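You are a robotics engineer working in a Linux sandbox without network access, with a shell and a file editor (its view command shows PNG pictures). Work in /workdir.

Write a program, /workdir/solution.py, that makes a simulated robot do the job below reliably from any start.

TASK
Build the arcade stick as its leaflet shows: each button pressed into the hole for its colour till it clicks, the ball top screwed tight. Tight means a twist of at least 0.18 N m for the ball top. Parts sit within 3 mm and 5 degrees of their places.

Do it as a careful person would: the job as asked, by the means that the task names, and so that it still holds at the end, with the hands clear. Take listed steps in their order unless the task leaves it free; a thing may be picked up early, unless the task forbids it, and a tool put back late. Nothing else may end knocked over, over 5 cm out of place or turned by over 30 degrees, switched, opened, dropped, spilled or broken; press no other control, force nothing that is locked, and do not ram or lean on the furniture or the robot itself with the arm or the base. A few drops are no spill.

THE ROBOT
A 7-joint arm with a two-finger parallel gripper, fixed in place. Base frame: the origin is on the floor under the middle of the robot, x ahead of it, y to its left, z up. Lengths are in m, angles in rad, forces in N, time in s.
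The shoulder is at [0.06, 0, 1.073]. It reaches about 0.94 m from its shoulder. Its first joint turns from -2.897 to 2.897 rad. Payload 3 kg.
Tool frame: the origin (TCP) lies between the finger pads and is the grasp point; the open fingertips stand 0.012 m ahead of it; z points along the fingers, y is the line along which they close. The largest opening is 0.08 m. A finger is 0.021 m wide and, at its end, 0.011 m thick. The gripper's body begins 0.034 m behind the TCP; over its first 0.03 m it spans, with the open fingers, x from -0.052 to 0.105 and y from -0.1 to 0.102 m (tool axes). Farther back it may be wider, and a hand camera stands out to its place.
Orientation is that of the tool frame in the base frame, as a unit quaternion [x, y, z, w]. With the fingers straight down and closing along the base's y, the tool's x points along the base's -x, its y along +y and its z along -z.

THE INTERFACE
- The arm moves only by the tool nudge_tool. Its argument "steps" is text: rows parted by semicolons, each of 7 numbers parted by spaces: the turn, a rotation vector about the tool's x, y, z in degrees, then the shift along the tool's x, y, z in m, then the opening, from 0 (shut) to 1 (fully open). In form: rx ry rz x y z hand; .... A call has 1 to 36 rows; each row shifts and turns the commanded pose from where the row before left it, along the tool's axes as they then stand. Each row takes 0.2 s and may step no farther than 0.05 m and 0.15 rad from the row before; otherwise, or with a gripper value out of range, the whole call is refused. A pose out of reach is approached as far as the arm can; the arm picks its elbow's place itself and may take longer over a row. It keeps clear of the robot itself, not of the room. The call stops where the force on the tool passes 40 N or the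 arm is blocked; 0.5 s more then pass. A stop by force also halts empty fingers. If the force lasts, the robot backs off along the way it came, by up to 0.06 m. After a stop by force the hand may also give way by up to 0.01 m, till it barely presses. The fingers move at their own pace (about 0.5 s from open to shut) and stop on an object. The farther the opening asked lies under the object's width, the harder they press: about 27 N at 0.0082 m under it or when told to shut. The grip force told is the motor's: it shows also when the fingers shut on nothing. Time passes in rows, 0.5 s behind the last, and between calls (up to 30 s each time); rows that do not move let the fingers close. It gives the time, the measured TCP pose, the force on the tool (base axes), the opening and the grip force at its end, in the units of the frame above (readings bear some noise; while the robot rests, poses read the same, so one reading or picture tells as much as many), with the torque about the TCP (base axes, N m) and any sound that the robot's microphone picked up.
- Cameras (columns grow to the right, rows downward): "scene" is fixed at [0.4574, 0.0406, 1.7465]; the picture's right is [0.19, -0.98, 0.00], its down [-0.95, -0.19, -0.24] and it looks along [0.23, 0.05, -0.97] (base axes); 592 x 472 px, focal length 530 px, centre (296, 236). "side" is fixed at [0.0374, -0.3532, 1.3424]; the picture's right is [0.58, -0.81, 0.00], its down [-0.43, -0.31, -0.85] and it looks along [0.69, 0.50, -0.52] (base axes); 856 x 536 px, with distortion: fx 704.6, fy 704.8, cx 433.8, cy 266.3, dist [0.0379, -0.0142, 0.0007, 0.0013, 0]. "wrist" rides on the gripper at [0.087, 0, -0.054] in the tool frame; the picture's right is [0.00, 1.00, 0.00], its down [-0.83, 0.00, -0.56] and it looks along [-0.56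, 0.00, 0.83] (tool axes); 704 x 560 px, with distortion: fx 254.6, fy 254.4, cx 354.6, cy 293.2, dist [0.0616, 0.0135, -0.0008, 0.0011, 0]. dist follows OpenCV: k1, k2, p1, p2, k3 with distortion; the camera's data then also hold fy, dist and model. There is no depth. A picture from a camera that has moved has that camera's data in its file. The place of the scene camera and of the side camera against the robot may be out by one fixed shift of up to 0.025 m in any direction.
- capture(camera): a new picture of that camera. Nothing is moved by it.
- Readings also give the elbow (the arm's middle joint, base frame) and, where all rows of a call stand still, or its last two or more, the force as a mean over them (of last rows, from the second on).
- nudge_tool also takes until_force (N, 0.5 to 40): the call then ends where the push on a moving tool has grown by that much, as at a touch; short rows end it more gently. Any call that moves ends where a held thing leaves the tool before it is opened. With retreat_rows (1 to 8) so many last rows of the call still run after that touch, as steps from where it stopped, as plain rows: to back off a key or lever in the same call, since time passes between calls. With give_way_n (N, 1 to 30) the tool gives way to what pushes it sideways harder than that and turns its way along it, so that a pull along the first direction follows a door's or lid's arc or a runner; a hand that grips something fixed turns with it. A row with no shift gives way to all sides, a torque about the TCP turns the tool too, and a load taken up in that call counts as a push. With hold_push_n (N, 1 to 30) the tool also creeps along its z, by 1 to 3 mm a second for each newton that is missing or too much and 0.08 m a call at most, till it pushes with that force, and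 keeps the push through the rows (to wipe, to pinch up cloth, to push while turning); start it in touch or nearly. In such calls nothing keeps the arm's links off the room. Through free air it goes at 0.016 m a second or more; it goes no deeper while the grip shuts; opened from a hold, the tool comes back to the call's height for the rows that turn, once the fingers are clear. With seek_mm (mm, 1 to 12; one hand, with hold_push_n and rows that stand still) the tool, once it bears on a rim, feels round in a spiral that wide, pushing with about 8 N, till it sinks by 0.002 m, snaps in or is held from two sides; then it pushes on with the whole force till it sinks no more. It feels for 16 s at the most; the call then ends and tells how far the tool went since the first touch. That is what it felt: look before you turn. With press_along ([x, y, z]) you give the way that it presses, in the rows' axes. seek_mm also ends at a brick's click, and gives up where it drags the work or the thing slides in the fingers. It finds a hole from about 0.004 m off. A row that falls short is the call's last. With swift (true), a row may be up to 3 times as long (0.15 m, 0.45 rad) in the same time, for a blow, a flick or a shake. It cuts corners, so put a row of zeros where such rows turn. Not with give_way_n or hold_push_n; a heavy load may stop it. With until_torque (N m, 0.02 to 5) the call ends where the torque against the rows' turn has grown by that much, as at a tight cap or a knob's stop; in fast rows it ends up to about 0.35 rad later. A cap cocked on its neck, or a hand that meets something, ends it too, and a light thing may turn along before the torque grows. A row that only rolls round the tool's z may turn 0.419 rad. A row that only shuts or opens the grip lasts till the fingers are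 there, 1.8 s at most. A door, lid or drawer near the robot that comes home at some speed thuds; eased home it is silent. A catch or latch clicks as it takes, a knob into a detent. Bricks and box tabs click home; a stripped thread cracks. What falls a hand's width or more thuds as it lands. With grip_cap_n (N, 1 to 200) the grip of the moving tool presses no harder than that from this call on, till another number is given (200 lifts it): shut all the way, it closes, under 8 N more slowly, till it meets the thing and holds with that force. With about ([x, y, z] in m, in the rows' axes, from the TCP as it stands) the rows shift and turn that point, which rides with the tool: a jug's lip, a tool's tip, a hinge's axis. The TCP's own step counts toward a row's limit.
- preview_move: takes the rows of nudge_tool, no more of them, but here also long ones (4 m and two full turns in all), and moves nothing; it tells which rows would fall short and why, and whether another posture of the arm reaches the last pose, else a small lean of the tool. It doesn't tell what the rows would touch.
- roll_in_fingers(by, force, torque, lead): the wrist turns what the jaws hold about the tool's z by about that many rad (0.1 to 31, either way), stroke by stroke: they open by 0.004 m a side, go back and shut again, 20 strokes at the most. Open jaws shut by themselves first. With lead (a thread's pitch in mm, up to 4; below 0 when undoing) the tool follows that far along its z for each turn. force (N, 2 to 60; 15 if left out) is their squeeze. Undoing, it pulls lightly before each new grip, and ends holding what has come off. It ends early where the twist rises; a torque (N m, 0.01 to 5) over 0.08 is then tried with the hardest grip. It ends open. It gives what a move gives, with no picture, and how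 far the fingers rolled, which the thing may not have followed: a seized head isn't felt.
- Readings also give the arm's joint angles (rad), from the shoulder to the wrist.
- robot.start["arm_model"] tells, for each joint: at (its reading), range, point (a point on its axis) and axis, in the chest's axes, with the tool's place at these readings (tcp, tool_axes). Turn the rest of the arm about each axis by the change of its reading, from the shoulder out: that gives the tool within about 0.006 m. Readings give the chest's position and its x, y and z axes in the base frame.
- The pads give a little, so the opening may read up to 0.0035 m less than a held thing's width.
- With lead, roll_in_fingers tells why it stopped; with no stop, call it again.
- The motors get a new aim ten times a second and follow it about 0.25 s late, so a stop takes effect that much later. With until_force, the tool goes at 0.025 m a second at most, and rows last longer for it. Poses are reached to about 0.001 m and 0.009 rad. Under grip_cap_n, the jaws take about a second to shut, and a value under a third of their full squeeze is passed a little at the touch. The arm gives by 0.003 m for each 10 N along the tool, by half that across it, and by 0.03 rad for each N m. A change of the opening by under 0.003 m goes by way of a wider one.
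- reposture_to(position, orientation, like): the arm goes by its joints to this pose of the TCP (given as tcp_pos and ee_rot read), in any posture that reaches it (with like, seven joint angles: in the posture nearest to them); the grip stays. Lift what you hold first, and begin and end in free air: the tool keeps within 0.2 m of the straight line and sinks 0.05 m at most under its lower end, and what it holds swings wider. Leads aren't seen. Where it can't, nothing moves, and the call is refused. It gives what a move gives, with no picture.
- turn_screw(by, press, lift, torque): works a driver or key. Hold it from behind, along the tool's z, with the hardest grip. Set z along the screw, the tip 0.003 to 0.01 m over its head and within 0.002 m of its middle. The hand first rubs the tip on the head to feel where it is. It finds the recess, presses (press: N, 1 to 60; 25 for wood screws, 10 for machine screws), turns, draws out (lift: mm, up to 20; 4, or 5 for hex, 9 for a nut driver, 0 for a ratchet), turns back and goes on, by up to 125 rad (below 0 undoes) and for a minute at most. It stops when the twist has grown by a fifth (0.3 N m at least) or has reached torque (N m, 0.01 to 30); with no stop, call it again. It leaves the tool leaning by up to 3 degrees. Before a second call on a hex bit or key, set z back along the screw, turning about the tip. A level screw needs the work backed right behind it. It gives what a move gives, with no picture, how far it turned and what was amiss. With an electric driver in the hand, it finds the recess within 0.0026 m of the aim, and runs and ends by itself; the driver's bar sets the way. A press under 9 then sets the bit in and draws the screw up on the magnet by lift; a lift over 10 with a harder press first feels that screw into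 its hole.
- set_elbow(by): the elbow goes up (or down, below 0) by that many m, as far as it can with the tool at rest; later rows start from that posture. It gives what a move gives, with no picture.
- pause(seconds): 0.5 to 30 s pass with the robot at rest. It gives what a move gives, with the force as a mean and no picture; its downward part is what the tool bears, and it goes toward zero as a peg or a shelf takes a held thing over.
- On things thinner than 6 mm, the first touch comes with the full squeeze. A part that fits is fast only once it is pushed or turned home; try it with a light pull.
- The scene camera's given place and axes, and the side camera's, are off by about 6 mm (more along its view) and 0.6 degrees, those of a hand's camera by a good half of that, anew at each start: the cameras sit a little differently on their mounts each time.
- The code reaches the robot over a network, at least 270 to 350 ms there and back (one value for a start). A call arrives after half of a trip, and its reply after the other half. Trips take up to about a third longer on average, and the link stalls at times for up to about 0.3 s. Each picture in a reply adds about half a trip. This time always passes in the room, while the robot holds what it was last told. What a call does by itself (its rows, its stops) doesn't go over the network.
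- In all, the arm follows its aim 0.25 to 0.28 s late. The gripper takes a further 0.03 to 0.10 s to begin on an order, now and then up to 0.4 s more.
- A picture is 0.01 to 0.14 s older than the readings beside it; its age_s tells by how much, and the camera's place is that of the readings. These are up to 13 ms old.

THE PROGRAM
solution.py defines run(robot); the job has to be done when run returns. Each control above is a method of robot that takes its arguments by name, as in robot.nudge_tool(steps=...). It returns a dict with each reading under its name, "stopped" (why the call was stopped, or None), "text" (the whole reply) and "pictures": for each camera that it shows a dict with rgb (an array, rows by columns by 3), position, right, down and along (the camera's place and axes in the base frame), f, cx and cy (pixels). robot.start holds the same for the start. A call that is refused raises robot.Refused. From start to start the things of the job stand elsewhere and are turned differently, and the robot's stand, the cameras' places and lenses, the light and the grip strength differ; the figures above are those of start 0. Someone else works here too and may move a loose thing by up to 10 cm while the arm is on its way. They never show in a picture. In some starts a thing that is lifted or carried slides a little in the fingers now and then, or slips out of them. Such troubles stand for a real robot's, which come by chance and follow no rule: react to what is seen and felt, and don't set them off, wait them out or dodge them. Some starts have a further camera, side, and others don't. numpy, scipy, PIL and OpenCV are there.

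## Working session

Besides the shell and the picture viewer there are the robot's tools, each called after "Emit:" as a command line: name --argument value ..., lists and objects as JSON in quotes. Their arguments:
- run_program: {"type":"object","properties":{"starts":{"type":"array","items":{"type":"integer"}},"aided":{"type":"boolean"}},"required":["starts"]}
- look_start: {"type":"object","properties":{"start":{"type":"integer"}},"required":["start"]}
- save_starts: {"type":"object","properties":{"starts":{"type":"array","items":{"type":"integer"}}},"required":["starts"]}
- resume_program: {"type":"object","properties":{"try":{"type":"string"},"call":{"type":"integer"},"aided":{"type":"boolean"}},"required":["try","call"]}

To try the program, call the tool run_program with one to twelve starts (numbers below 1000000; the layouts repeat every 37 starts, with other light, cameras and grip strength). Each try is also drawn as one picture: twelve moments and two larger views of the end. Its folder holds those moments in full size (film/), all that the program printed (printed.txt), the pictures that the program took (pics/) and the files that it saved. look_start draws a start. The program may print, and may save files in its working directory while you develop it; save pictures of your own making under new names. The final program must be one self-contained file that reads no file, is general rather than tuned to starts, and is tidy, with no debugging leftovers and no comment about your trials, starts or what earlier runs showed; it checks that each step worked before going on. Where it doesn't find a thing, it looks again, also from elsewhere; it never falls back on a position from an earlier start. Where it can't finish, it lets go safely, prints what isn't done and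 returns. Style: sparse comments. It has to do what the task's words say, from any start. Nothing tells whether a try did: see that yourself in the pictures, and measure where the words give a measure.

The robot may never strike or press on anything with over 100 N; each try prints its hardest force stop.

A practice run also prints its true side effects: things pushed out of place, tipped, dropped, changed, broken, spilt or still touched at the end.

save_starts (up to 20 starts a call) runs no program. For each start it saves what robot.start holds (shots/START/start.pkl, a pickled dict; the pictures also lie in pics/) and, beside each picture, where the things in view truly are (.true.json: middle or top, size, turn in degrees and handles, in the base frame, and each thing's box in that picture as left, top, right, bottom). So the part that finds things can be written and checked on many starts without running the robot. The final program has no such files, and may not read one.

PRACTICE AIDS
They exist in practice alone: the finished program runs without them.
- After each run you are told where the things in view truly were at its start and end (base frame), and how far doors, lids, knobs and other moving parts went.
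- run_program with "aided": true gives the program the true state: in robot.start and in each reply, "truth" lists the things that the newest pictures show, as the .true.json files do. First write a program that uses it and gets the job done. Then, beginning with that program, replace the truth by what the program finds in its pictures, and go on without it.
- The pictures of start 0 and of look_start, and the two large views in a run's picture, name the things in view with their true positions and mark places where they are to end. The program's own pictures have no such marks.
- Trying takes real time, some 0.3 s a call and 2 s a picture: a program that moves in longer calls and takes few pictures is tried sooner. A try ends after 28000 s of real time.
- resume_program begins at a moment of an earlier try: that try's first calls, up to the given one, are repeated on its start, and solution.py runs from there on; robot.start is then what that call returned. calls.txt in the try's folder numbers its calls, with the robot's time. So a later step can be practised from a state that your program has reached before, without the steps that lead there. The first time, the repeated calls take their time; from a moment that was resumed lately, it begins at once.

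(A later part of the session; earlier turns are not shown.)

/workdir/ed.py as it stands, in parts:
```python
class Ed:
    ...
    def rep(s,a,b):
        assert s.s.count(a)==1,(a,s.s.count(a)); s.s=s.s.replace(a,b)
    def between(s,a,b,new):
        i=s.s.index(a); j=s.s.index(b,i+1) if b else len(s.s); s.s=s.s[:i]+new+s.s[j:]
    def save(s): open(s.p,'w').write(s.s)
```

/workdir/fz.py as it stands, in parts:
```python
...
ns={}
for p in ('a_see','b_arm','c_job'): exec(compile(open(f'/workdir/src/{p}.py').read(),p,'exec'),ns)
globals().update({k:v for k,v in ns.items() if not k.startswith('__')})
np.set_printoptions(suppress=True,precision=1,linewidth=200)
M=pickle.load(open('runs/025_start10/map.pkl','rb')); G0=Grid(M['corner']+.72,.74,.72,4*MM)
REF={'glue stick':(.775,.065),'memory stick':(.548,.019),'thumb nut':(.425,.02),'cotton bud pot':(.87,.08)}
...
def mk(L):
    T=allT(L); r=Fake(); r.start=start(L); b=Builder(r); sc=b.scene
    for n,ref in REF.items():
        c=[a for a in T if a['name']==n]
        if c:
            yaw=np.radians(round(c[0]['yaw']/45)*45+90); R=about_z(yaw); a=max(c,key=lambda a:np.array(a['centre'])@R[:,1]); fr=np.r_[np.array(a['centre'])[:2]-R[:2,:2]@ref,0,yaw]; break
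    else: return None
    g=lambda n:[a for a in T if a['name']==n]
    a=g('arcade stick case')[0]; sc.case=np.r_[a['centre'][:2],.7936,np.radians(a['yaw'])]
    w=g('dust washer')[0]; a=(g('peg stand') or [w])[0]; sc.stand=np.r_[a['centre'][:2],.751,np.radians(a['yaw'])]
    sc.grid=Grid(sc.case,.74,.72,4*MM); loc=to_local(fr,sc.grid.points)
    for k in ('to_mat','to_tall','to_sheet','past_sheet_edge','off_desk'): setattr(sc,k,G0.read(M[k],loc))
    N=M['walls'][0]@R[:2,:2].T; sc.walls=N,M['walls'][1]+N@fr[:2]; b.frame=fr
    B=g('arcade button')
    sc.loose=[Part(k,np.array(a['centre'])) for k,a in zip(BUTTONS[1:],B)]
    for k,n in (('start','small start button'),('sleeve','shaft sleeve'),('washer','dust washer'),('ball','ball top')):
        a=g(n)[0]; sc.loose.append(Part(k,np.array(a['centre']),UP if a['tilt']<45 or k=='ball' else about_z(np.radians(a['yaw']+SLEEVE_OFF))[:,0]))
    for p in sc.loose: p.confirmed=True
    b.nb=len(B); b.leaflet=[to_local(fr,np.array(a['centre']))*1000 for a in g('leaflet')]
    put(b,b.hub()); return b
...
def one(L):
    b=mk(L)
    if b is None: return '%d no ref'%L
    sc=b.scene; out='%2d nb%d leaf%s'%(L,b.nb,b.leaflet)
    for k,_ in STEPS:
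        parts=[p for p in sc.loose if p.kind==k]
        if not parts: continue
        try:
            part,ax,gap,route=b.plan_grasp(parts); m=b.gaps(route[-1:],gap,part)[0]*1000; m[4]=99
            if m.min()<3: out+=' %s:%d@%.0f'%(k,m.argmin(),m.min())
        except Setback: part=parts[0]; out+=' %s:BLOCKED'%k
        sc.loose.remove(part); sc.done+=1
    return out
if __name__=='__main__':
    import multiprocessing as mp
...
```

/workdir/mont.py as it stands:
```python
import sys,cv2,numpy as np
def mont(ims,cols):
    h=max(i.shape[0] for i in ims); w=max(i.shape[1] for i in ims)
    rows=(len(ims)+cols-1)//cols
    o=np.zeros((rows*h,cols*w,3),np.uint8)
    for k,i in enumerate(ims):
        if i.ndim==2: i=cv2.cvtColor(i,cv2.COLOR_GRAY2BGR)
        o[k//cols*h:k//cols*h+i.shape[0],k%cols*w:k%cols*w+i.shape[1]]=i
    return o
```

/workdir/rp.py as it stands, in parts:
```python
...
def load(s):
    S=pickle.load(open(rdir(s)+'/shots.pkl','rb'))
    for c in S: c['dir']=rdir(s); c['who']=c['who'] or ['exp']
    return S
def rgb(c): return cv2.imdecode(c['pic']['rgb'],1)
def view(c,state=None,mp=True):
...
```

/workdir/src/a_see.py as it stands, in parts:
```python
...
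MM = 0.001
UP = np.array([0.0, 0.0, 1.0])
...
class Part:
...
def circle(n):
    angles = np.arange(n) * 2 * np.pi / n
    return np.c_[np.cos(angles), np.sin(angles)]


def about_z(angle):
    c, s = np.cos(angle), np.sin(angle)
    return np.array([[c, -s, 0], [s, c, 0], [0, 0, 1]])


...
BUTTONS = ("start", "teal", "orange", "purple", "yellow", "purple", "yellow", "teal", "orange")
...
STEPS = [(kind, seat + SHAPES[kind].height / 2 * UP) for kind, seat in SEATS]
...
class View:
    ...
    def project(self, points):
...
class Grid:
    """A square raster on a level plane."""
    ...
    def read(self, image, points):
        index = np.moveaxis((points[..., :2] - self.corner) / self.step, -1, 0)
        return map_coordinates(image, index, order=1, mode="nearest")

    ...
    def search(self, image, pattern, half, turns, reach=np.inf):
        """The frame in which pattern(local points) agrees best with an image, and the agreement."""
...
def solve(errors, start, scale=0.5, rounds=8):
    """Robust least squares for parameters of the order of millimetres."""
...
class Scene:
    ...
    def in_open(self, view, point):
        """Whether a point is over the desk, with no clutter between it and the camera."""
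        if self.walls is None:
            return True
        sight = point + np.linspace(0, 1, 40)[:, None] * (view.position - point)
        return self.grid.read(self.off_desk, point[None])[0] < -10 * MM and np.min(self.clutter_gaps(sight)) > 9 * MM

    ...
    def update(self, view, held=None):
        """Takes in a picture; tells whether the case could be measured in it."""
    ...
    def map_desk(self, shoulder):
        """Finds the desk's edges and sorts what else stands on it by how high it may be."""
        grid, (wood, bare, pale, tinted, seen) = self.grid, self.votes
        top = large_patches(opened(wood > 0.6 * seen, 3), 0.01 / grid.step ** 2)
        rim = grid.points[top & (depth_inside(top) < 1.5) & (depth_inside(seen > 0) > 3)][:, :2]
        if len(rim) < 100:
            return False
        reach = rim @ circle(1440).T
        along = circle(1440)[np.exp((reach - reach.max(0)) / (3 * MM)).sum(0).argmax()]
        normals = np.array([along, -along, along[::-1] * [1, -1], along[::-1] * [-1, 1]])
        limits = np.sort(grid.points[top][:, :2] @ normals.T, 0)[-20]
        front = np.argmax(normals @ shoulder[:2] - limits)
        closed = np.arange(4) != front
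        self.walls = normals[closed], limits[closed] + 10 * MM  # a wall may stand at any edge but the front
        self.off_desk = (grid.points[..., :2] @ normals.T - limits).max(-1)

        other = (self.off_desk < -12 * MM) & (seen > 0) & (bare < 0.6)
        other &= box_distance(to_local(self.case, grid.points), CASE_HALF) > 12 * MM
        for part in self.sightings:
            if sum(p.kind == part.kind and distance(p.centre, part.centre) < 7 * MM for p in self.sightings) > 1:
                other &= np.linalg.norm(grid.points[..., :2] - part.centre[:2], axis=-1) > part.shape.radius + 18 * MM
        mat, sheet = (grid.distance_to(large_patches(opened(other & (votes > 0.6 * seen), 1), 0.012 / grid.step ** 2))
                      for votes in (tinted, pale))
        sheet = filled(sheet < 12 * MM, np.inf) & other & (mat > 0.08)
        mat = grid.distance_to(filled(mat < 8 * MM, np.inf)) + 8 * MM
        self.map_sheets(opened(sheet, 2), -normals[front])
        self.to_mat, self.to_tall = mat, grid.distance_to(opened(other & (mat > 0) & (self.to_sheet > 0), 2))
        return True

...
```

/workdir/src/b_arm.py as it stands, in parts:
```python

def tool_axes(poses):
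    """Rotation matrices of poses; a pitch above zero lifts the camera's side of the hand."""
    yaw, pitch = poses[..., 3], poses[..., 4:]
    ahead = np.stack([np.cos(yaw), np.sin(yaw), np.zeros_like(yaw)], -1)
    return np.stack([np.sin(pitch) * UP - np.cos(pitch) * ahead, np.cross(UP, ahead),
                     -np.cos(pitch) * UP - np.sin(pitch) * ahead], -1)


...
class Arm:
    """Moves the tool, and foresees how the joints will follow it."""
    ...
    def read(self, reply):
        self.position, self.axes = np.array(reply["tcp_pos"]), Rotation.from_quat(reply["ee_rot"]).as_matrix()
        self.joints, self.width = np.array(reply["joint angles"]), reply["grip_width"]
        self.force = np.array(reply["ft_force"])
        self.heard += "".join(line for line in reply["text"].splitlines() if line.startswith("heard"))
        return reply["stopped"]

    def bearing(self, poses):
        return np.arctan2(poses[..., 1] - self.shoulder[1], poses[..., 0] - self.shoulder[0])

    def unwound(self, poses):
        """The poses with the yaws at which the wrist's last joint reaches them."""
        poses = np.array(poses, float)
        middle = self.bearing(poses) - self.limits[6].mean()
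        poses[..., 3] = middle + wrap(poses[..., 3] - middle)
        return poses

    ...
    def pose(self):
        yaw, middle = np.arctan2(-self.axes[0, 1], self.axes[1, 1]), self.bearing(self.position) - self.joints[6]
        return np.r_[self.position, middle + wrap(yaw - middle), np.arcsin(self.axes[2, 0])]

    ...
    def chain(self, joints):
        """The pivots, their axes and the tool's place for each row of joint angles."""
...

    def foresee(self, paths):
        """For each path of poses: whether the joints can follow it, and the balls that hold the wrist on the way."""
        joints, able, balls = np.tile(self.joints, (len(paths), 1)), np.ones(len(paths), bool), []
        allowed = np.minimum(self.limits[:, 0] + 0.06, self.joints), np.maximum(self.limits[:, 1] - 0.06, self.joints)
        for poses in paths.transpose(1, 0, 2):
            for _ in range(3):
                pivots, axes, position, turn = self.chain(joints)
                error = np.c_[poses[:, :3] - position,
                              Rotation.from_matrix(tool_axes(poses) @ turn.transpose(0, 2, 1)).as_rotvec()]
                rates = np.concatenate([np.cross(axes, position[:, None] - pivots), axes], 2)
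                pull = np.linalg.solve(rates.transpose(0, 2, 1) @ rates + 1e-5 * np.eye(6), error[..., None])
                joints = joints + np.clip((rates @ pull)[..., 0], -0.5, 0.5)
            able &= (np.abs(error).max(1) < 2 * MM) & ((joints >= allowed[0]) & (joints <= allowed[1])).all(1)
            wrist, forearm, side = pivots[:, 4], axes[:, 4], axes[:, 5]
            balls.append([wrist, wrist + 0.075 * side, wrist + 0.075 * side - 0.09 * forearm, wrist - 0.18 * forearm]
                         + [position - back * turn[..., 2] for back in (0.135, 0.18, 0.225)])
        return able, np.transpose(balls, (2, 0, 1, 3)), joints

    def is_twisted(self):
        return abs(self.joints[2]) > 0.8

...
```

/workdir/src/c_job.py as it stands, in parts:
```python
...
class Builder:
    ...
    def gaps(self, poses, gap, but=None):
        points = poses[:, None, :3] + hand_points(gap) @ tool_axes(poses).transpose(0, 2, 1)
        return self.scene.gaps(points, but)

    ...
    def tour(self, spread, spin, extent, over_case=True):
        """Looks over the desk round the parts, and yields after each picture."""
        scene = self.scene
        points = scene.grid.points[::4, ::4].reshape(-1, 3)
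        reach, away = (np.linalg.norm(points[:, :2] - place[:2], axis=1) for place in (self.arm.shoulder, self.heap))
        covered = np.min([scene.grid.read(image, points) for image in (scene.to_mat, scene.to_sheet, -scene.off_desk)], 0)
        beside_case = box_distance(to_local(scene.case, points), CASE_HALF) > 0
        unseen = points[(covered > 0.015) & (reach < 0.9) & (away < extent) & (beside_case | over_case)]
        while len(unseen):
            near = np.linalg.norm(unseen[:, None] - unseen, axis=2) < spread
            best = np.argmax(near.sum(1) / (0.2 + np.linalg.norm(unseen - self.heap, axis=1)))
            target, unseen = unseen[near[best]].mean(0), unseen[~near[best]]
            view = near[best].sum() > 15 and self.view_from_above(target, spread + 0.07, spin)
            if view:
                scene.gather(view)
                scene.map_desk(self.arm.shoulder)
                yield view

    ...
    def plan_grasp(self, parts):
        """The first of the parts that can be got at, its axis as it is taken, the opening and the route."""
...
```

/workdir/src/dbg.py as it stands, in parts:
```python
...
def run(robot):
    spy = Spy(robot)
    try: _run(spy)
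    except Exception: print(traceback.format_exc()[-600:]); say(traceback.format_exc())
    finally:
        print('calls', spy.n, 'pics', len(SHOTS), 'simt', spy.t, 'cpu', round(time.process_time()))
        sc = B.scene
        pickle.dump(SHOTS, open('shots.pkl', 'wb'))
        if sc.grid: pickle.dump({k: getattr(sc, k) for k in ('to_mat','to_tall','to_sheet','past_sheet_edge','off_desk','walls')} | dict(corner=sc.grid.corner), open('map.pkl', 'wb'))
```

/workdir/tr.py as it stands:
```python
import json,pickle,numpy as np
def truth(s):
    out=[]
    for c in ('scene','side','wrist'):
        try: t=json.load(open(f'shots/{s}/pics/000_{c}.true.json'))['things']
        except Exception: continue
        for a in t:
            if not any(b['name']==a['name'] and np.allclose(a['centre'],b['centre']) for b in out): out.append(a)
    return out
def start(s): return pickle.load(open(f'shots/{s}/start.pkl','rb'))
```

```bash
cd /workdir && sed -n 1,16p runs/028_start31/log.txt | cut -c1-520; echo ...; tail -42 runs/028_start31/log.txt | sed 's/mean force[^]]*]//' | cut -c1-420; echo; cat runs/028_start208/log.txt | cut -c1-400
```

```text
start [ 2.2 -0.3 -0.2  2.6 -0.1  0.8  2. ] [-0.1  0.4  1.   0.   0. ]
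[1. 0. 0.] {'stopped': None, 'text': 'every row is in reach', 'every row is in reach': '', 'truth': [{'name': 'arcade stick case', 'centre': [0.332, 0.299, 0.786], 'size': [0.286, 0.196, 0.092], 'yaw': -46.0, 'tilt': 0, 'foot_top_z': [0.74, 0.831]}, {'name': 'shaft sleeve', 'centre': [0.168, 0.482, 0.754], 'size': [0.014, 0.014, 0.028], 'yaw': -172.0, 'tilt': 0, 'foot_top_z': [0.74, 0.768]}, {'name': 'dust washer', 'centre': [0.263, 0.591, 0.763], 'size': [0.04, 0.04, 0.002], 'yaw': -49.0, 'tilt': 0, 'foot_top_z': 
[0. 1. 0.] {'stopped': None, 'text': 'every row is in reach', 'every row is in reach': '', 'truth': [{'name': 'arcade stick case', 'centre': [0.332, 0.299, 0.786], 'size': [0.286, 0.196, 0.092], 'yaw': -46.0, 'tilt': 0, 'foot_top_z': [0.74, 0.831]}, {'name': 'shaft sleeve', 'centre': [0.168, 0.482, 0.754], 'size': [0.014, 0.014, 0.028], 'yaw': -172.0, 'tilt': 0, 'foot_top_z': [0.74, 0.768]}, {'name': 'dust washer', 'centre': [0.263, 0.591, 0.763], 'size': [0.04, 0.04, 0.002], 'yaw': -49.0, 'tilt': 0, 'foot_top_z': 
[0. 0. 1.] {'stopped': None, 'text': "would fall short: row 2, 3 (row 2: the arm would meet the robot's body; short by 0.013 m and 0.0 rad; another posture of the arm reaches the last pose)", 'would fall short': "row 2, 3 (row 2: the arm would meet the robot's body; short by 0.013 m and 0.0 rad; another posture of the arm reaches the last pose)", 'truth': [{'name': 'arcade stick case', 'centre': [0.332, 0.299, 0.786], 'size': [0.286, 0.196, 0.092], 'yaw': -46.0, 'tilt': 0, 'foot_top_z': [0.74, 0.831]}, {'name': 'sh
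[-1. -0. -0.] {'stopped': None, 'text': "would fall short: row 1, 2, 3 (row 1: the arm would meet the robot's body; short by 0.027 m and 0.0 rad; another posture of the arm reaches the last pose)", 'would fall short': "row 1, 2, 3 (row 1: the arm would meet the robot's body; short by 0.027 m and 0.0 rad; another posture of the arm reaches the last pose)", 'truth': [{'name': 'arcade stick case', 'centre': [0.332, 0.299, 0.786], 'size': [0.286, 0.196, 0.092], 'yaw': -46.0, 'tilt': 0, 'foot_top_z': [0.74, 0.831]}, {'n
[-0. -1. -0.] {'stopped': None, 'text': "would fall short: row 1, 2, 3 (row 1: the arm would meet the robot's body; short by 0.03 m and 0.0 rad; no clear posture reaches the last pose from here; it does with the tool turned by [-0.262, 0.0, 0.0] rad about the base axes)", 'would fall short': "row 1, 2, 3 (row 1: the arm would meet the robot's body; short by 0.03 m and 0.0 rad; no clear posture reaches the last pose from here; it does with the tool turned by [-0.262, 0.0, 0.0] rad about the base axes)", 'truth': [{'
[-0. -0. -1.] {'stopped': None, 'text': 'every row is in reach', 'every row is in reach': '', 'truth': [{'name': 'arcade stick case', 'centre': [0.332, 0.299, 0.786], 'size': [0.286, 0.196, 0.092], 'yaw': -46.0, 'tilt': 0, 'foot_top_z': [0.74, 0.831]}, {'name': 'shaft sleeve', 'centre': [0.168, 0.482, 0.754], 'size': [0.014, 0.014, 0.028], 'yaw': -172.0, 'tilt': 0, 'foot_top_z': [0.74, 0.768]}, {'name': 'dust washer', 'centre': [0.263, 0.591, 0.763], 'size': [0.04, 0.04, 0.002], 'yaw': -49.0, 'tilt': 0, 'foot_top_z
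7 nudge move<move<swing_to t3 rows 22 [-108.8  383.6  979.2] F [-0.1, 0.5, -0.3] Mz -0.01 w80.1 q [ 2.2 -0.3 -0.2  2.6 -0.1  0.8  2. ] ["out of reach, approached as far as the arm can: row 1 (row 1: the arm would meet the robot's body; short by 0.024 m and 0.0 rad)"] 
8 LOOK #0 ['find_case'] cpu2 
9 nudge move<move<calibrate t10 rows 18 [ 348.1  310.6 1036.6] F [-0.5, -0.3, 0.3] Mz 0.0 w80.1 q [ 1.9 -0.6 -1.   2.5 -0.6  1.1  0.4] ['mean force: [0.36, -0.1, 0.12]'] 
10 LOOK #1 ['calibrate'] cpu3 
11 nudge move<move<calibrate t14 rows 6 [347.8 311.4 937.4] F [0.2, 0.2, 1.2] Mz -0.01 w80.1 q [ 2.  -0.4 -1.3  2.6 -0.6  0.8  0.4] ['mean force: [0.29, 0.27, -0.41]'] 
12 LOOK #2 ['calibrate'] cpu4 
13 nudge move<move<calibrate t18 rows 7 [347.3 310.9 927.1] F [0.3, -0.1, 0.0] Mz 0.04 w80.1 q [ 2.8 -0.4 -1.9  2.2 -0.4  1.3  0.3] ['mean force: [0.22, 0.14, -0.01]'] 
14 LOOK #3 ['calibrate'] cpu5 
15 nudge move<move<calibrate t24 rows 18 [319.5 310.2 906.9] F [0.5, 0.7, 0.7] Mz 0.01 w80.1 q [ 2.3 -0.8 -1.5  2.6 -1.   0.9 -0.8] ['mean force: [0.0, -0.2, 0.0]'] 
...
    case False [332.4 299.  794. ] [0.4 0. ] loose ba98 pu95 pu95 te95? or95 wa94 or93 sl79 ye95? te94? st100? sl75L?  
    plan [238.9 650.6 960.4] spin 3 pitch 0 legs 4 gaps [41 99 99 99 99 99 99 99 99 99]
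36 nudge move<move<travel t96 rows 10 [238.4 650.3 961. ] F [-0.2, 0.5, -0.3] Mz 0.0 w80.1 q [ 1.8  0.6 -0.6  1.7  0.3  1.  -0.3] [''] 
37 LOOK #14 ['view_from_above', 'tour'] cpu36 
    case False [332.4 299.  794. ] [0.4 0. ] loose st99 ba98 pu98 wa97 pu96 te95? or95 or93 sl79 ye95? te94? sl75L?  
    plan [ 19.  471.5 960.4] spin 0 pitch 0 legs 4 gaps [24 99 99 99 99 99 99 99 99 99]
38 nudge move<move<travel t104 rows 13 [ 19.5 474.2 961.7] F [0.3, -0.4, 0.1] Mz 0.01 w80.1 q [ 2.1 -0.1 -0.4  2.4 -0.   0.8  0. ] [''] 
39 LOOK #15 ['view_from_above', 'tour'] cpu41 
    case False [332.4 299.  794. ] [0.4 0. ] loose st99 ba98 pu96 te95 pu98 wa97 ye94 te92 sl90 or93 or95 sl75L?  
    plan [204.6 270.6 960.4] spin 0 pitch 0 legs 4 gaps [99 99 99 99 99 99 99 99 99 99]
40 nudge move<move<travel t113 rows 13 [204.9 268.8 958.9] F [-0.2, -0.8, -0.5] Mz -0.02 w80.1 q [ 1.6 -0.7 -0.6  2.9 -0.5  0.9  0.4] [''] 
41 LOOK #16 ['view_from_above', 'tour'] cpu46 
    case True [333.2 298.7 794. ] [ 1.2 -0.3] loose ye94 te92 te95 or93 or95 st99 sl90 ba98 pu96 pu98 wa97 sl75L?  
    plan [448.2 390.9 960.4] spin 0 pitch 0 legs 4 gaps [99 99 47 99 99 99 99 99 99 99]
42 nudge move<move<travel t122 rows 13 [446.  393.3 960.1] F [-0.3, 0.0, 0.7] Mz 0.01 w80.1 q [ 1.7  0.2 -0.9  2.2  0.3  0.8 -0.2] [''] 
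43 LOOK #17 ['view_from_above', 'tour'] cpu50 
    case True [332.6 299.2 794. ] [0.6 0.2] loose te92 ye94 te95 or93 or95 st99 sl90 ba98 pu96 pu98 wa97 sl75L?  
    plan [ 12.5 550.9 890.4] spin 40 pitch -40 legs 4 gaps [39 99 99 99 99 98 99 99 99 99]
44 nudge move<move<travel t130 rows 19 [ 13.8 552.8 888.8] F [0.8, -0.1, 0.4] Mz -0.01 w80.1 q [ 1.9  0.3 -0.3  2.3  1.6  0.5 -2.2] [''] 
45 nudge move<move t132 rows 4 [ 12.8 551.2 830.2] F [-0.6, 0.4, -0.3] Mz -0.01 w0.0 q [ 1.9  0.4 -0.3  2.3  1.8  0.5 -2.3] [''] 
46 nudge move t139 rows 28 [-19.5 583.5 831.6] F [-0.7, 0.8, 0.3] Mz -0.03 w0.0 q [ 1.9  0.5 -0.3  2.2  1.8  0.5 -2.2] ['', 'the forearm leant on something, up to 38 N', 'hardest press of base, trunk or arm so far: 38 N'] 
47 nudge move t141 rows 36 [-11.8 575.5 831.3] F [0.6, 0.1, 0.1] Mz 0.01 w0.0 q [ 1.9  0.5 -0.3  2.2  1.8  0.5 -2.3] ['the forearm leant on something, up to 47 N', 'hardest press of base, trunk or arm so far: 47 N', 'stopped in row 3: the arm was blocked (forearm on something outside); the commanded pose is now the measured one'] stopped in row 3: the arm was blocked (forearm on something outside); the commanded pose
49 nudge move<move t143 rows 4 [ 12.8 552.2 830.7] F [0.5, -0.4, -0.2] Mz 0.0 w0.0 q [ 1.9  0.4 -0.3  2.3  1.8  0.5 -2.3] ['', 'hardest press of base, trunk or arm so far: 47 N'] 
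50 nudge move<move t145 rows 4 [ 10.5 550.8 890.7] F [0.5, 0.8, -0.1] Mz -0.02 w0.0 q [ 1.9  0.3 -0.3  2.3  1.6  0.5 -2.1] ['', 'hardest press of base, trunk or arm so far: 47 N'] 
    plan [ 96.9 636.1 890.4] spin 49 pitch -40 legs 4 gaps [39 99 99 99 99 92 99 99 99 99]
51 nudge move<move<travel t148 rows 8 [ 97.9 635.9 890.8] F [0.1, -0.3, 0.2] Mz 0.01 w0.0 q [ 1.8  0.5 -0.4  2.   1.4  0.7 -2. ] ['', 'hardest press of base, trunk or arm so far: 47 N'] 
52 nudge move<move t149 rows 5 [ 96.3 636.1 830. ] F [-0.1, 0.3, -0.4] Mz -0.04 w0.0 q [ 1.8  0.6 -0.3  2.   1.5  0.7 -2.2] ['', 'hardest press of base, trunk or arm so far: 47 N'] 
53 nudge move t156 rows 27 [ 65.7 669.4 830. ] F [-0.6, -0.3, -0.7] Mz 0.01 w0.0 q [ 1.8  0.7 -0.3  1.9  1.5  0.6 -2.1] ['', 'the forearm leant on something, up to 36 N', 'hardest press of base, trunk or arm so far: 47 N'] 
54 nudge move t157 rows 36 [ 66.2 670.  829.3] F [0.0, -0.3, 0.0] Mz -0.01 w0.0 q [ 1.8  0.7 -0.3  1.9  1.5  0.6 -2.1] ['the forearm leant on something, up to 44 N', 'hardest press of base, trunk or arm so far: 47 N', 'stopped in row 3: the arm was blocked (forearm on something outside); the commanded pose is now the measured one'] stopped in row 3: the arm was blocked (forearm on something outside); the commanded po
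56 nudge move<move t159 rows 4 [ 95.4 637.5 830.2] F [0.8, 0.3, 0.0] Mz 0.02 w0.0 q [ 1.8  0.6 -0.3  2.   1.5  0.7 -2.1] ['', 'the forearm leant on something, up to 9 N', 'hardest press of base, trunk or arm so far: 47 N'] 
57 nudge move<move t161 rows 5 [ 97.7 635.6 889.8] F [0.3, 0.5, -0.3] Mz 0.02 w0.0 q [ 1.8  0.5 -0.4  2.   1.4  0.7 -2. ] ['', 'hardest press of base, trunk or arm so far: 47 N'] 
    plan [ 342.8  310.5 1020.4] spin 0 pitch 0 legs 4 gaps [99 99 99 99 99 99 99 99 99 99]
58 nudge move<move<travel t166 rows 19 [ 340.8  309.8 1020.4] F [0.4, -0.1, -0.4] Mz -0.01 w0.0 q [ 1.4 -0.4 -0.6  2.6 -0.2  0.9  0.2] ['', 'hardest press of base, trunk or arm so far: 47 N'] 
0.36 0.44 [0.8 0.9 1.  1.  1.1 1.2 1.2 1.3 1.3 1.4 1.5 1.5 1.6 1.7 1.7 1.8 1.9 1.9 2.  2.1 2.1 2.2 2.2 2.3 2.4 2.4 2.5 2.6 2.6 2.7] would fall short: row 20, 21, 22, 23, 24, 25, 26, 27, 28, 29, 30 (row 20: the arm would meet the robot's body; short by 0.024 m and 0.07 rad; another posture of the arm reaches the last pose)
0.36 0.44 [ 0.8  0.7  0.6  0.5  0.3  0.2  0.1 -0.  -0.1 -0.3 -0.4 -0.5 -0.6 -0.7 -0.9 -1.  -1.1 -1.2 -1.4 -1.5 -1.6 -1.7 -1.8 -2.  -2.1 -2.2 -2.3 -2.5 -2.6 -2.7] every row is in reach
0.36 0.14 [0.8 0.9 1.  1.  1.1 1.2 1.2 1.3 1.3 1.4 1.5 1.5 1.6 1.7 1.7 1.8 1.9 1.9 2.  2.1 2.1 2.2 2.2 2.3 2.4 2.4 2.5 2.6 2.6 2.7] would fall short: row 19, 20, 21, 22, 23, 24, 25, 26, 27, 28, 29, 30 (row 19: the arm would meet the robot's body; short by 0.019 m and 0.052 rad; another posture of the arm reaches the last pose)
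0.36 0.14 [ 0.8  0.7  0.6  0.5  0.3  0.2  0.1 -0.  -0.1 -0.3 -0.4 -0.5 -0.6 -0.7 -0.9 -1.  -1.1 -1.2 -1.4 -1.5 -1.6 -1.7 -1.8 -2.  -2.1 -2.2 -2.3 -2.5 -2.6 -2.7] every row is in reach
0.42 0.24 [0.8 0.9 1.  1.  1.1 1.2 1.2 1.3 1.3 1.4 1.5 1.5 1.6 1.7 1.7 1.8 1.9 1.9 2.  2.1 2.1 2.2 2.2 2.3 2.4 2.4 2.5 2.6 2.6 2.7] would fall short: row 19, 20, 21, 22, 23, 24, 25, 26, 27, 28, 29, 30 (row 19: the arm would meet the robot's body; short by 0.009 m and 0.017 rad; another posture of the arm reaches the last pose)
0.42 0.24 [ 0.8  0.7  0.6  0.5  0.3  0.2  0.1 -0.  -0.1 -0.3 -0.4 -0.5 -0.6 -0.7 -0.9 -1.  -1.1 -1.2 -1.4 -1.5 -1.6 -1.7 -1.8 -2.  -2.1 -2.2 -2.3 -2.5 -2.6 -2.7] every row is in reach
65 nudge move<move<swing_to t173 rows 20 [ 420.5   -0.8 1179.3] F [0.1, -0.3, 0.5] Mz 0.0 w0.0 q [ 0.9 -0.8 -0.6  2.4 -0.5  1.5  0.5] ['', 'hardest press of base, trunk or arm so far: 47 N'] 
66 nudge move<move t176 rows 10 [ 450.4   -0.2 1249.2] F [0.0, -0.4, -0.9] Mz 0.0 w0.0 q [ 1.1  0.2 -1.2  1.5  0.   2.4 -0.1] ['', 'hardest press of base, trunk or arm so far: 47 N'] 
67 LOOK #18 [] cpu55 

start [ 0.2  1.4  2.2  2.5 -0.9  1.8 -3.4] [-0.1  0.3  1.1  6.3  0. ]
1 set_e  t1 rows 1 [ -67.6  329.  1106.8] F [0.1, -0.1, 0.5] Mz -0.03 w80.3 q [-0.   1.1  2.3  2.5 -0.8  1.6 -3.6] ['out of reach, approached as far as the arm can: row 1'] 
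time: 1.4
tcp_pos: [-0.0676, 0.329, 1.1068]
ee_rot: [0.0, 1.0, 0.0, 0.001]
ft_force: [0.1, -0.1, 0.5]
moment: [0.02, 0.01, -0.03]
grip_width: 0.0803
grip_force: 0.1
joint angles: [-0.03, 1.115, 2.274, 2.515, -0.756, 1.557, -3.636]
elbow: [0.3211, 0.0537, 1.259]
out of reach, approached as far as the arm can: row 1
chest position: [-0.0001, 0.0, 1.073]
chest axes: [[1.0, 0.0, 0.0001], [0.0, 1.0, 0.0], [-0.0001, 0.0, 1.0]]
2 nudge move<move<swing_to t10 rows 36 [ 126.3  353.3 1180.1] F [0.2, 0.4, -0.1] Mz 0.03 w80.3 q [-0.8  0.9  2.5  2.4 -0.5  1.5 -1. ] ['mean force: [0.45, -0.12, -0.07]'] 
3 nudge move<move<swing_to t14 rows 19 [ 230.   317.1 1179.5] F [0.3, -0.2, -0.5] Mz 0.0 w80.3 q [-1.3  0.8  2.6  2.4 -0.4  1.5  0.4] ['mean force: [-0.08, -0.43, 0.11]'] 
4 LOOK #0 ['find_case'] cpu1 
```

View /workdir/runs/028_start31/film.png

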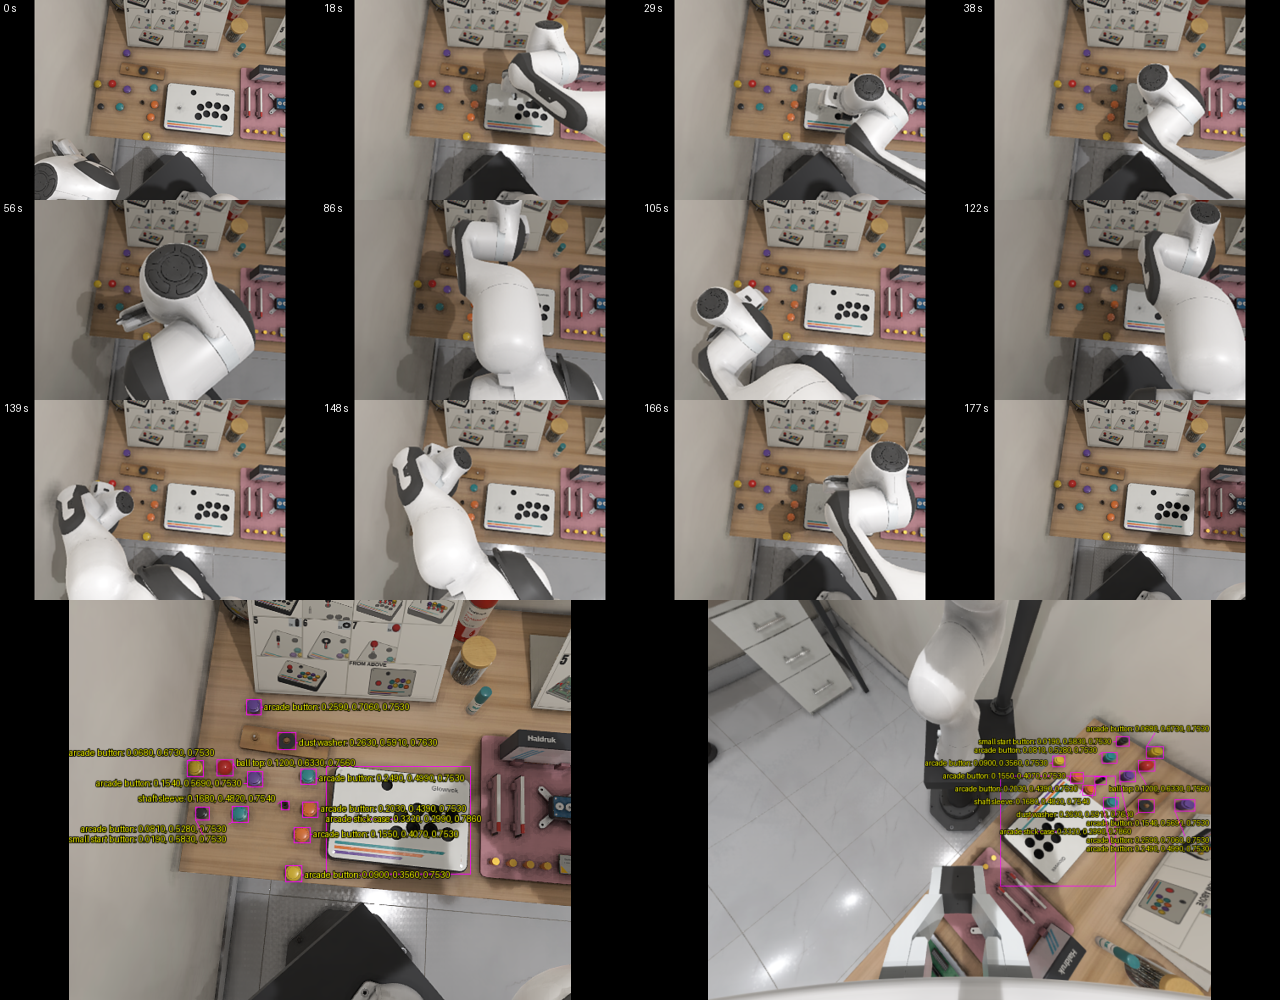

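```bash
cd /workdir; cat > q3.py <<'E'
from rp import *
ims=[]
for s in (31,6):
    c=load(s)[-1]; sc,v=view(c,mp=False); im=rgb(c)[...,::-1].copy()
    for x in np.arange(-.3,.21,.1):
        for y in np.arange(-.2,.31,.1):
            p=v.project(np.array([x,y,.74])); cv2.circle(im,tuple(int(k) for k in p),1,(0,255,0) if abs(x)+abs(y)>.01 else (0,0,255),-1)
    ims.append(cv2.resize(im[0:280,230:530],None,fx=2.3,fy=2.3,interpolation=cv2.INTER_CUBIC)); print(v.position)
cv2.imwrite('v/a.png',mont(ims,2))
from tr import start
for s in list(range(12))+[31,208,229]:
    P=start(s)['pictures']; print(s,{k:np.round(P[k]['position'],2).tolist() for k in P if k!='wrist'})
E
python q3.py
```

```text
[0.4 0.  1.4]
[0.4 0.  1.4]
0 {'scene': [0.46, 0.04, 1.75], 'side': [0.04, -0.35, 1.34]}
1 {'scene': [0.35, 0.21, 1.77], 'side': [0.3, -0.39, 1.36]}
2 {'scene': [0.24, 0.28, 1.72], 'side': [0.72, -0.08, 1.44]}
3 {'scene': [0.33, 0.1, 1.71], 'side': [0.28, -0.41, 1.32]}
4 {'scene': [0.43, 0.28, 1.75], 'side': [0.04, -0.27, 1.86]}
5 {'scene': [0.27, 0.42, 1.75], 'side': [0.7, -0.21, 1.5]}
6 {'scene': [0.22, 0.54, 1.74], 'side': [0.21, -0.1, 1.57]}
7 {'scene': [0.31, 0.19, 1.72], 'side': [0.88, 0.36, 1.51]}
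8 {'scene': [0.14, 0.41, 1.72], 'side': [0.1, -0.3, 1.39]}
9 {'scene': [0.75, 0.28, 1.7], 'side': [0.11, -0.29, 1.36]}
10 {'scene': [0.38, 0.13, 1.71], 'side': [0.16, -0.44, 1.71]}
11 {'scene': [0.27, 0.3, 1.73], 'side': [0.04, -0.42, 1.75]}
31 {'scene': [0.09, 0.3, 1.7], 'side': [0.49, -0.21, 1.84]}
208 {'scene': [0.3, 0.23, 1.75], 'side': [0.72, -0.15, 1.4]}
229 {'scene': [0.1, 0.36, 1.77], 'side': [0.65, -0.11, 1.47]}
```

View /workdir/v/a.png

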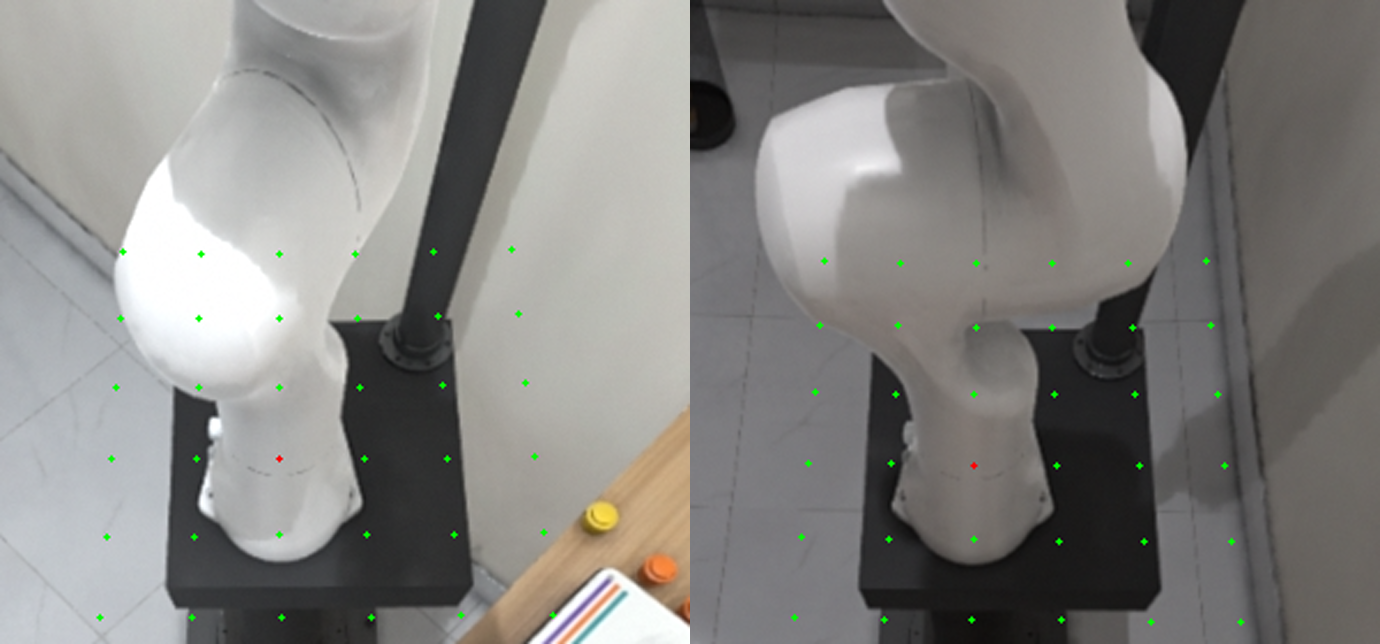

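```bash
cd /workdir && cat > q2.py <<'E'
import re,glob,numpy as np
from rp import *
from tr import start
class F: pass
r=F(); r.start=start(31); a=Arm(r)
Q=[];bad=[]
for f in glob.glob('runs/*/log.txt'):
    for l in open(f):
        m=re.search(r' q \[([^\]]*)\]',l)
        if m and len(m.group(1).split())==7 and 'outside' not in l and not ('028_' in f and 'leant' in l): Q.append([float(x) for x in m.group(1).split()]); bad.append('leant' in l or 'robot\'s body' in l)
Q=np.array(Q);bad=np.array(bad)
p,ax,pos,turn=a.chain(Q)
w,fa,side=p[:,4],ax[:,4],ax[:,5]
print(np.round(p[0]-a.shoulder,3),np.round(ax[0],2))
B=np.stack([w,w+.075*side,w+.075*side-.09*fa,w-.18*fa,w-.28*fa,p[:,3]]+[pos-b*turn[...,2] for b in (.135,.18,.225)],1)
mast=np.linalg.norm(B[...,:2]-[-.165,.17],axis=2)*1000
hub=np.min([np.linalg.norm(B-(a.shoulder+s*.07*ax[:,1])[:,None],axis=2) for s in (-1,1)],0)*1000
for name,d in (('mast',mast),('hub',hub)):
    print(name); seen=set()
    for i in np.argsort(d.min(1)):
        k=tuple(np.round(Q[i,:5]*2.5))
        if (k not in seen and len(seen)<12) or bad[i]: print(bad[i],Q[i],d[i].astype(int))
        seen.add(k)
E
python q2.py
```

```text
[[ 0.   0.   0. ]
 [ 0.  -0.   0. ]
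 [-0.1 -0.2  0.2]
 [-0.  -0.1  0.3]
 [ 0.2  0.2  0.3]
 [ 0.2  0.2  0.3]
 [ 0.2  0.3  0.2]] [[ 0.   0.   1. ]
 [-0.9  0.4  0. ]
 [-0.2 -0.6  0.8]
 [-0.8  0.6  0.2]
 [ 0.5  0.8 -0.1]
 [-0.8  0.5 -0. ]
 [ 0.   0.  -1. ]]
mast
True [ 2.2 -0.3 -0.2  2.6 -0.1  0.8  2. ] [159  97  68 156 198 302 215 213 212]
True [ 2.2 -0.3 -0.2  2.6 -0.1  0.8  2. ] [159  97  68 156 198 302 215 213 212]
True [ 0.4 -0.5  1.4  2.9  0.9  0.4  0.1] [196 173 123 112  82 162 289 280 271]
False [-0.5 -0.8  1.1  2.5  0.8  1.2 -0.6] [463 477 396 297 204  84 551 551 551]
False [ 0.4 -0.5  1.3  2.8  0.8  0.5  0.4] [220 201 145 124  89 165 313 305 298]
True [ 0.5 -0.4  1.3  2.9  0.6  0.4  0.6] [193 150 107 126 104 178 273 266 259]
False [-0.7 -0.8  1.1  2.5  0.8  1.2 -0.6] [503 522 442 339 249 119 590 590 590]
False [-0.4 -0.6  1.   2.5  0.5  1.  -0.4] [479 478 399 322 234 131 572 569 565]
False [-0.5 -0.7  0.4  2.4  0.3  1.4 -0.3] [518 521 432 341 243 133 607 606 606]
False [-0.7 -0.7 -0.5  2.4 -0.3  1.4  0.3] [526 530 443 349 250 135 613 613 614]
False [-0.   1.1  2.3  2.5 -0.8  1.6 -3.6] [197 136 209 324 412 493 178 175 171]
False [-0.3 -0.7  0.3  2.4  0.2  1.4 -0.2] [502 496 407 328 233 141 591 590 589]
False [-0.7 -0.7  0.3  2.4  0.2  1.4 -0.2] [535 544 457 358 259 143 625 624 623]
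False [ 0.9 -0.7  0.4  2.4  0.2  1.4 -0.2] [264 219 148 183 201 285 336 334 332]
True [-2.9  0.4  2.2  2.9 -1.6  0.3 -1.7] [537 471 430 457 415 302 586 566 546]
True [-2.8  0.4  2.2  2.9 -1.7  0.3 -1.6] [537 472 432 460 421 312 576 555 533]
hub
True [-2.8  0.4  2.2  2.9 -1.7  0.3 -1.6] [205 140 113 211 271 319 270 248 234]
True [-2.9  0.4  2.2  2.9 -1.6  0.3 -1.7] [205 142 115 211 271 319 274 254 241]
False [-1.5  0.3  1.6  3.  -0.5 -0.1 -0.4] [157 143 124 175 249 316 265 241 223]
False [ 0.6 -0.3 -0.6  2.9 -1.8 -0.  -1.7] [225 159 133 227 283 324 279 256 240]
False [-0.9  0.3  1.   3.  -0.3 -0.3 -0.6] [172 152 133 187 257 319 277 249 228]
False [-1.4  0.5  1.9  2.9 -0.9  0.7 -2.1] [193 156 134 201 265 317 271 266 268]
False [-1.6 -0.1  2.2  2.9 -1.1  0.2 -1.1] [205 161 138 211 271 319 295 278 267]
False [ 0.6 -0.3 -0.5  2.9 -1.8 -0.  -1.7] [232 165 139 233 287 325 286 263 247]
False [ 0.5 -0.2 -0.5  2.9 -1.8 -0.1 -1.7] [232 165 139 233 287 325 283 260 243]
False [ 0.5 -0.3 -0.5  2.9 -1.7 -0.  -1.8] [232 166 141 233 287 325 292 270 254]
False [-0.8  0.3  0.9  3.  -0.2 -0.3 -0.6] [177 161 143 191 260 320 284 257 235]
False [-0.5  0.3  1.   2.8 -1.1  0.3 -2. ] [233 171 143 230 283 319 305 286 274]
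False [-1.3  0.7  1.8  2.8 -1.1  0.8 -2. ] [222 170 143 221 276 316 291 285 286]
True [ 0.4 -0.5  1.4  2.9  0.9  0.4  0.1] [189 246 232 198 263 316 278 265 259]
True [ 0.5 -0.4  1.3  2.9  0.6  0.4  0.6] [191 233 219 200 264 316 286 276 273]
True [ 2.2 -0.3 -0.2  2.6 -0.1  0.8  2. ] [345 359 328 313 338 330 414 422 434]
True [ 2.2 -0.3 -0.2  2.6 -0.1  0.8  2. ] [345 359 328 313 338 330 414 422 434]
```

```bash
cd /workdir && cat ed.py && python - <<'E'
from ed import Ed
e=Ed('a_see')
e.rep("limits[closed] + 10 * MM  # a wall","limits[closed] + 15 * MM  # a wall")
e.rep("point[None])[0] < -10 * MM and np.min","point[None])[0] < 5 * MM and np.min")
e.save()
e=Ed('b_arm')
e.rep('''

def tool_axes(poses):''','''

MAST = np.array([-0.165, 0.17])  # the scene camera's, on the robot's stand


def tool_axes(poses):''')
e.rep('''        return reply["stopped"]
''','''        return reply["stopped"] or ("a pose is out of reach" if "out of reach" in reply["text"] else None)
''')
e.between('''    def foresee(self, paths):''','''    def is_twisted(self):''','''    def outline(self, pivots, axes, position, turn):
        """The centres of balls that hold the forearm and the wrist, and how far they are clear of the robot."""
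        wrist, forearm, side = pivots[:, 4], axes[:, 4], axes[:, 5]
        balls = np.array([wrist, wrist + 0.075 * side, wrist + 0.075 * side - 0.09 * forearm, wrist - 0.18 * forearm,
                          wrist - 0.28 * forearm, pivots[:, 3]] + [position - back * turn[..., 2] for back in (0.135, 0.18, 0.225)])
        others = [balls[..., :2] - MAST] + [balls - self.shoulder - hub * axes[:, 1] for hub in (-0.07, 0.07)]
        return balls, np.min([np.linalg.norm(offset, axis=2) for offset in others], (0, 1)) - 0.125

    def foresee(self, paths):
        """For each path of poses: whether the joints can follow it, and the arm's outline on the way."""
        joints, able, outlines = np.tile(self.joints, (len(paths), 1)), np.ones(len(paths), bool), []
        allowed = np.minimum(self.limits[:, 0] + 0.06, self.joints), np.maximum(self.limits[:, 1] - 0.06, self.joints)
        least = min(0, self.outline(*self.chain(self.joints[None]))[1][0] - 3 * MM)
        for poses in paths.transpose(1, 0, 2):
            for _ in range(3):
                pivots, axes, position, turn = self.chain(joints)
                error = np.c_[poses[:, :3] - position,
                              Rotation.from_matrix(tool_axes(poses) @ turn.transpose(0, 2, 1)).as_rotvec()]
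                rates = np.concatenate([np.cross(axes, position[:, None] - pivots), axes], 2)
                pull = np.linalg.solve(rates.transpose(0, 2, 1) @ rates + 1e-5 * np.eye(6), error[..., None])
                joints = joints + np.clip((rates @ pull)[..., 0], -0.5, 0.5)
            balls, clear = self.outline(pivots, axes, position, turn)
            able &= (np.abs(error).max(1) < 2 * MM) & ((joints >= allowed[0]) & (joints <= allowed[1])).all(1) & (clear > least)
            outlines.append(balls)
        return able, np.transpose(outlines, (2, 0, 1, 3)), joints

''')
e.save()
E
cat > fy.py <<'E'
"""offline feasibility with a run's map: fy.py STARTS"""
import sys,pickle,glob,os,time
from tr import truth,start
ns={}
for p in ('a_see','b_arm','c_job'): exec(compile(open(f'/workdir/src/{p}.py').read(),p,'exec'),ns)
globals().update({k:v for k,v in ns.items() if not k.startswith('__')})
np.set_printoptions(suppress=True,precision=1,linewidth=200)
class Fake:
    class Refused(Exception): pass
def mk(s,extra=0.005):
    d=os.path.dirname(sorted(glob.glob(f'runs/*_start{s}/map.pkl'))[-1]); M=pickle.load(open(d+'/map.pkl','rb')); L=s%37
    T=truth(L); r=Fake(); r.start=start(L); b=Builder(r); sc=b.scene
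    g=lambda n:[a for a in T if a['name']==n]
    a=g('arcade stick case')[0]; sc.case=np.r_[a['centre'][:2],.7936,np.radians(a['yaw'])]
    w=g('dust washer')[0]; a=(g('peg stand') or [w])[0]; sc.stand=np.r_[a['centre'][:2],.751,np.radians(a['yaw'])]
    sc.grid=Grid(M['corner']+.72,.74,.72,4*MM)
    for k in ('to_mat','to_tall','to_sheet','past_sheet_edge','off_desk'): setattr(sc,k,M[k])
    sc.walls=M['walls'][0],M['walls'][1]+(extra if int(d[5:8])<=28 else 0)
    sc.loose=[Part(k,np.array(a['centre'])) for k,a in zip(BUTTONS[1:],g('arcade button'))]
    for k,n in (('start','small start button'),('sleeve','shaft sleeve'),('washer','dust washer'),('ball','ball top')):
        a=g(n)[0]; sc.loose.append(Part(k,np.array(a['centre']),UP if a['tilt']<45 or k=='ball' else about_z(np.radians(a['yaw']+90))[:,0]))
    for p in sc.loose: p.confirmed=True
    put(b,b.hub()); return b
def put(b,pose,q3=0):
    arm=b.arm; br=arm.bearing(pose); arm.joints=np.array([br-q3,-.2,q3,2.2,0,1.1,br-pose[3]])
    _,_,j=arm.foresee(np.tile(pose,(1,4,1))); arm.joints=j[0]; arm.position=pose[:3]; arm.axes=tool_axes(pose)
def one(s,q3=0):
    b=mk(s); put(b,b.hub(),q3); sc=b.scene; out='%2d'%s
    for k,_ in STEPS:
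        parts=[p for p in sc.loose if p.kind==k]
        if not parts: continue
        g=b.plan_grasp(parts)
        if g:
            part,ax,gap,route=g; m=b.gaps(route[-1:],gap,part)[0]*1000; m[4]=99
            if m.min()<3: out+=' %s:%d@%.0f(spin %.0f pitch %.0f)'%(k,m.argmin(),m.min(),np.degrees(route[-1][3]-b.arm.bearing(route[-1])),np.degrees(route[-1][4]))
        else: part=parts[0]; out+=' %s:BLOCKED'%k
        sc.loose.remove(part); sc.done+=1
    return out
if __name__=='__main__':
    for a in sys.argv[1:]:
        for q3 in (-.8,0,.8): print(q3,one(int(a),q3),flush=True)
E
python fy.py 6 31; python - <<'E'
from fy import *
b=mk(31); arm=b.arm; N,L=b.scene.walls
for q,tcp in (([1.9,.5,-.3,2.2,1.8,.5,-2.2],[-.0195,.5835,.8316]),([1.9,.5,-.3,2.2,1.8,.5,-2.3],[-.0118,.5755,.8313]),([1.8,.7,-.3,1.9,1.5,.6,-2.1],[.0662,.670,.8293]),([1.9,.4,-.3,2.3,1.8,.5,-2.3],[.0128,.5522,.8307])):
    arm.joints=np.array(q); n=N[1]; pose=arm.unwound(np.r_[tcp,np.arctan2(n[1],n[0]),np.radians(-40)])
    _,balls,j=arm.foresee(np.tile(pose,(1,4,1))); print(j,(L[1]-balls[0,-1,:,:2]@n)*1000)
E
```

```text
class Ed:
    def __init__(s,name): s.p=f'/workdir/src/{name}.py'; s.s=open(s.p).read()
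    def rep(s,a,b):
        assert s.s.count(a)==1,(a,s.s.count(a)); s.s=s.s.replace(a,b)
    def between(s,a,b,new):
        i=s.s.index(a); j=s.s.index(b,i+1) if b else len(s.s); s.s=s.s[:i]+new+s.s[j:]
    def save(s): open(s.p,'w').write(s.s)
-0.8  6 yellow:5@1(spin 179 pitch 35) orange:0@2(spin 26 pitch -35)
0  6 yellow:5@1(spin 179 pitch 35) orange:0@2(spin 26 pitch -35)
0.8  6 yellow:5@1(spin 179 pitch 35) orange:0@2(spin 26 pitch -35)
-0.8 31 start:BLOCKED orange:5@3(spin -117 pitch 0) yellow:BLOCKED
0 31 yellow:BLOCKED
0.8 31 orange:5@3(spin 71 pitch 0) yellow:BLOCKED
[[ 2.   0.5 -0.3  2.2  1.8  0.5 -2.2]] [110.2  65.4  95.1 169.6 202.6 297.3 106.1 135.1 164. ]
[[ 1.9  0.5 -0.3  2.2  1.8  0.5 -2.3]] [120.1  76.1 104.8 177.5 209.4 302.5 117.2 146.2 175.1]
[[ 1.8  0.7 -0.3  1.9  1.5  0.6 -2.1]] [119.8  69.5  96.1 173.  202.6 285.6 106.1 135.  163.9]
[[ 1.9  0.4 -0.3  2.3  1.8  0.5 -2.3]] [150.9 109.3 134.5 201.4 229.4 317.  151.1 180.  209. ]
```

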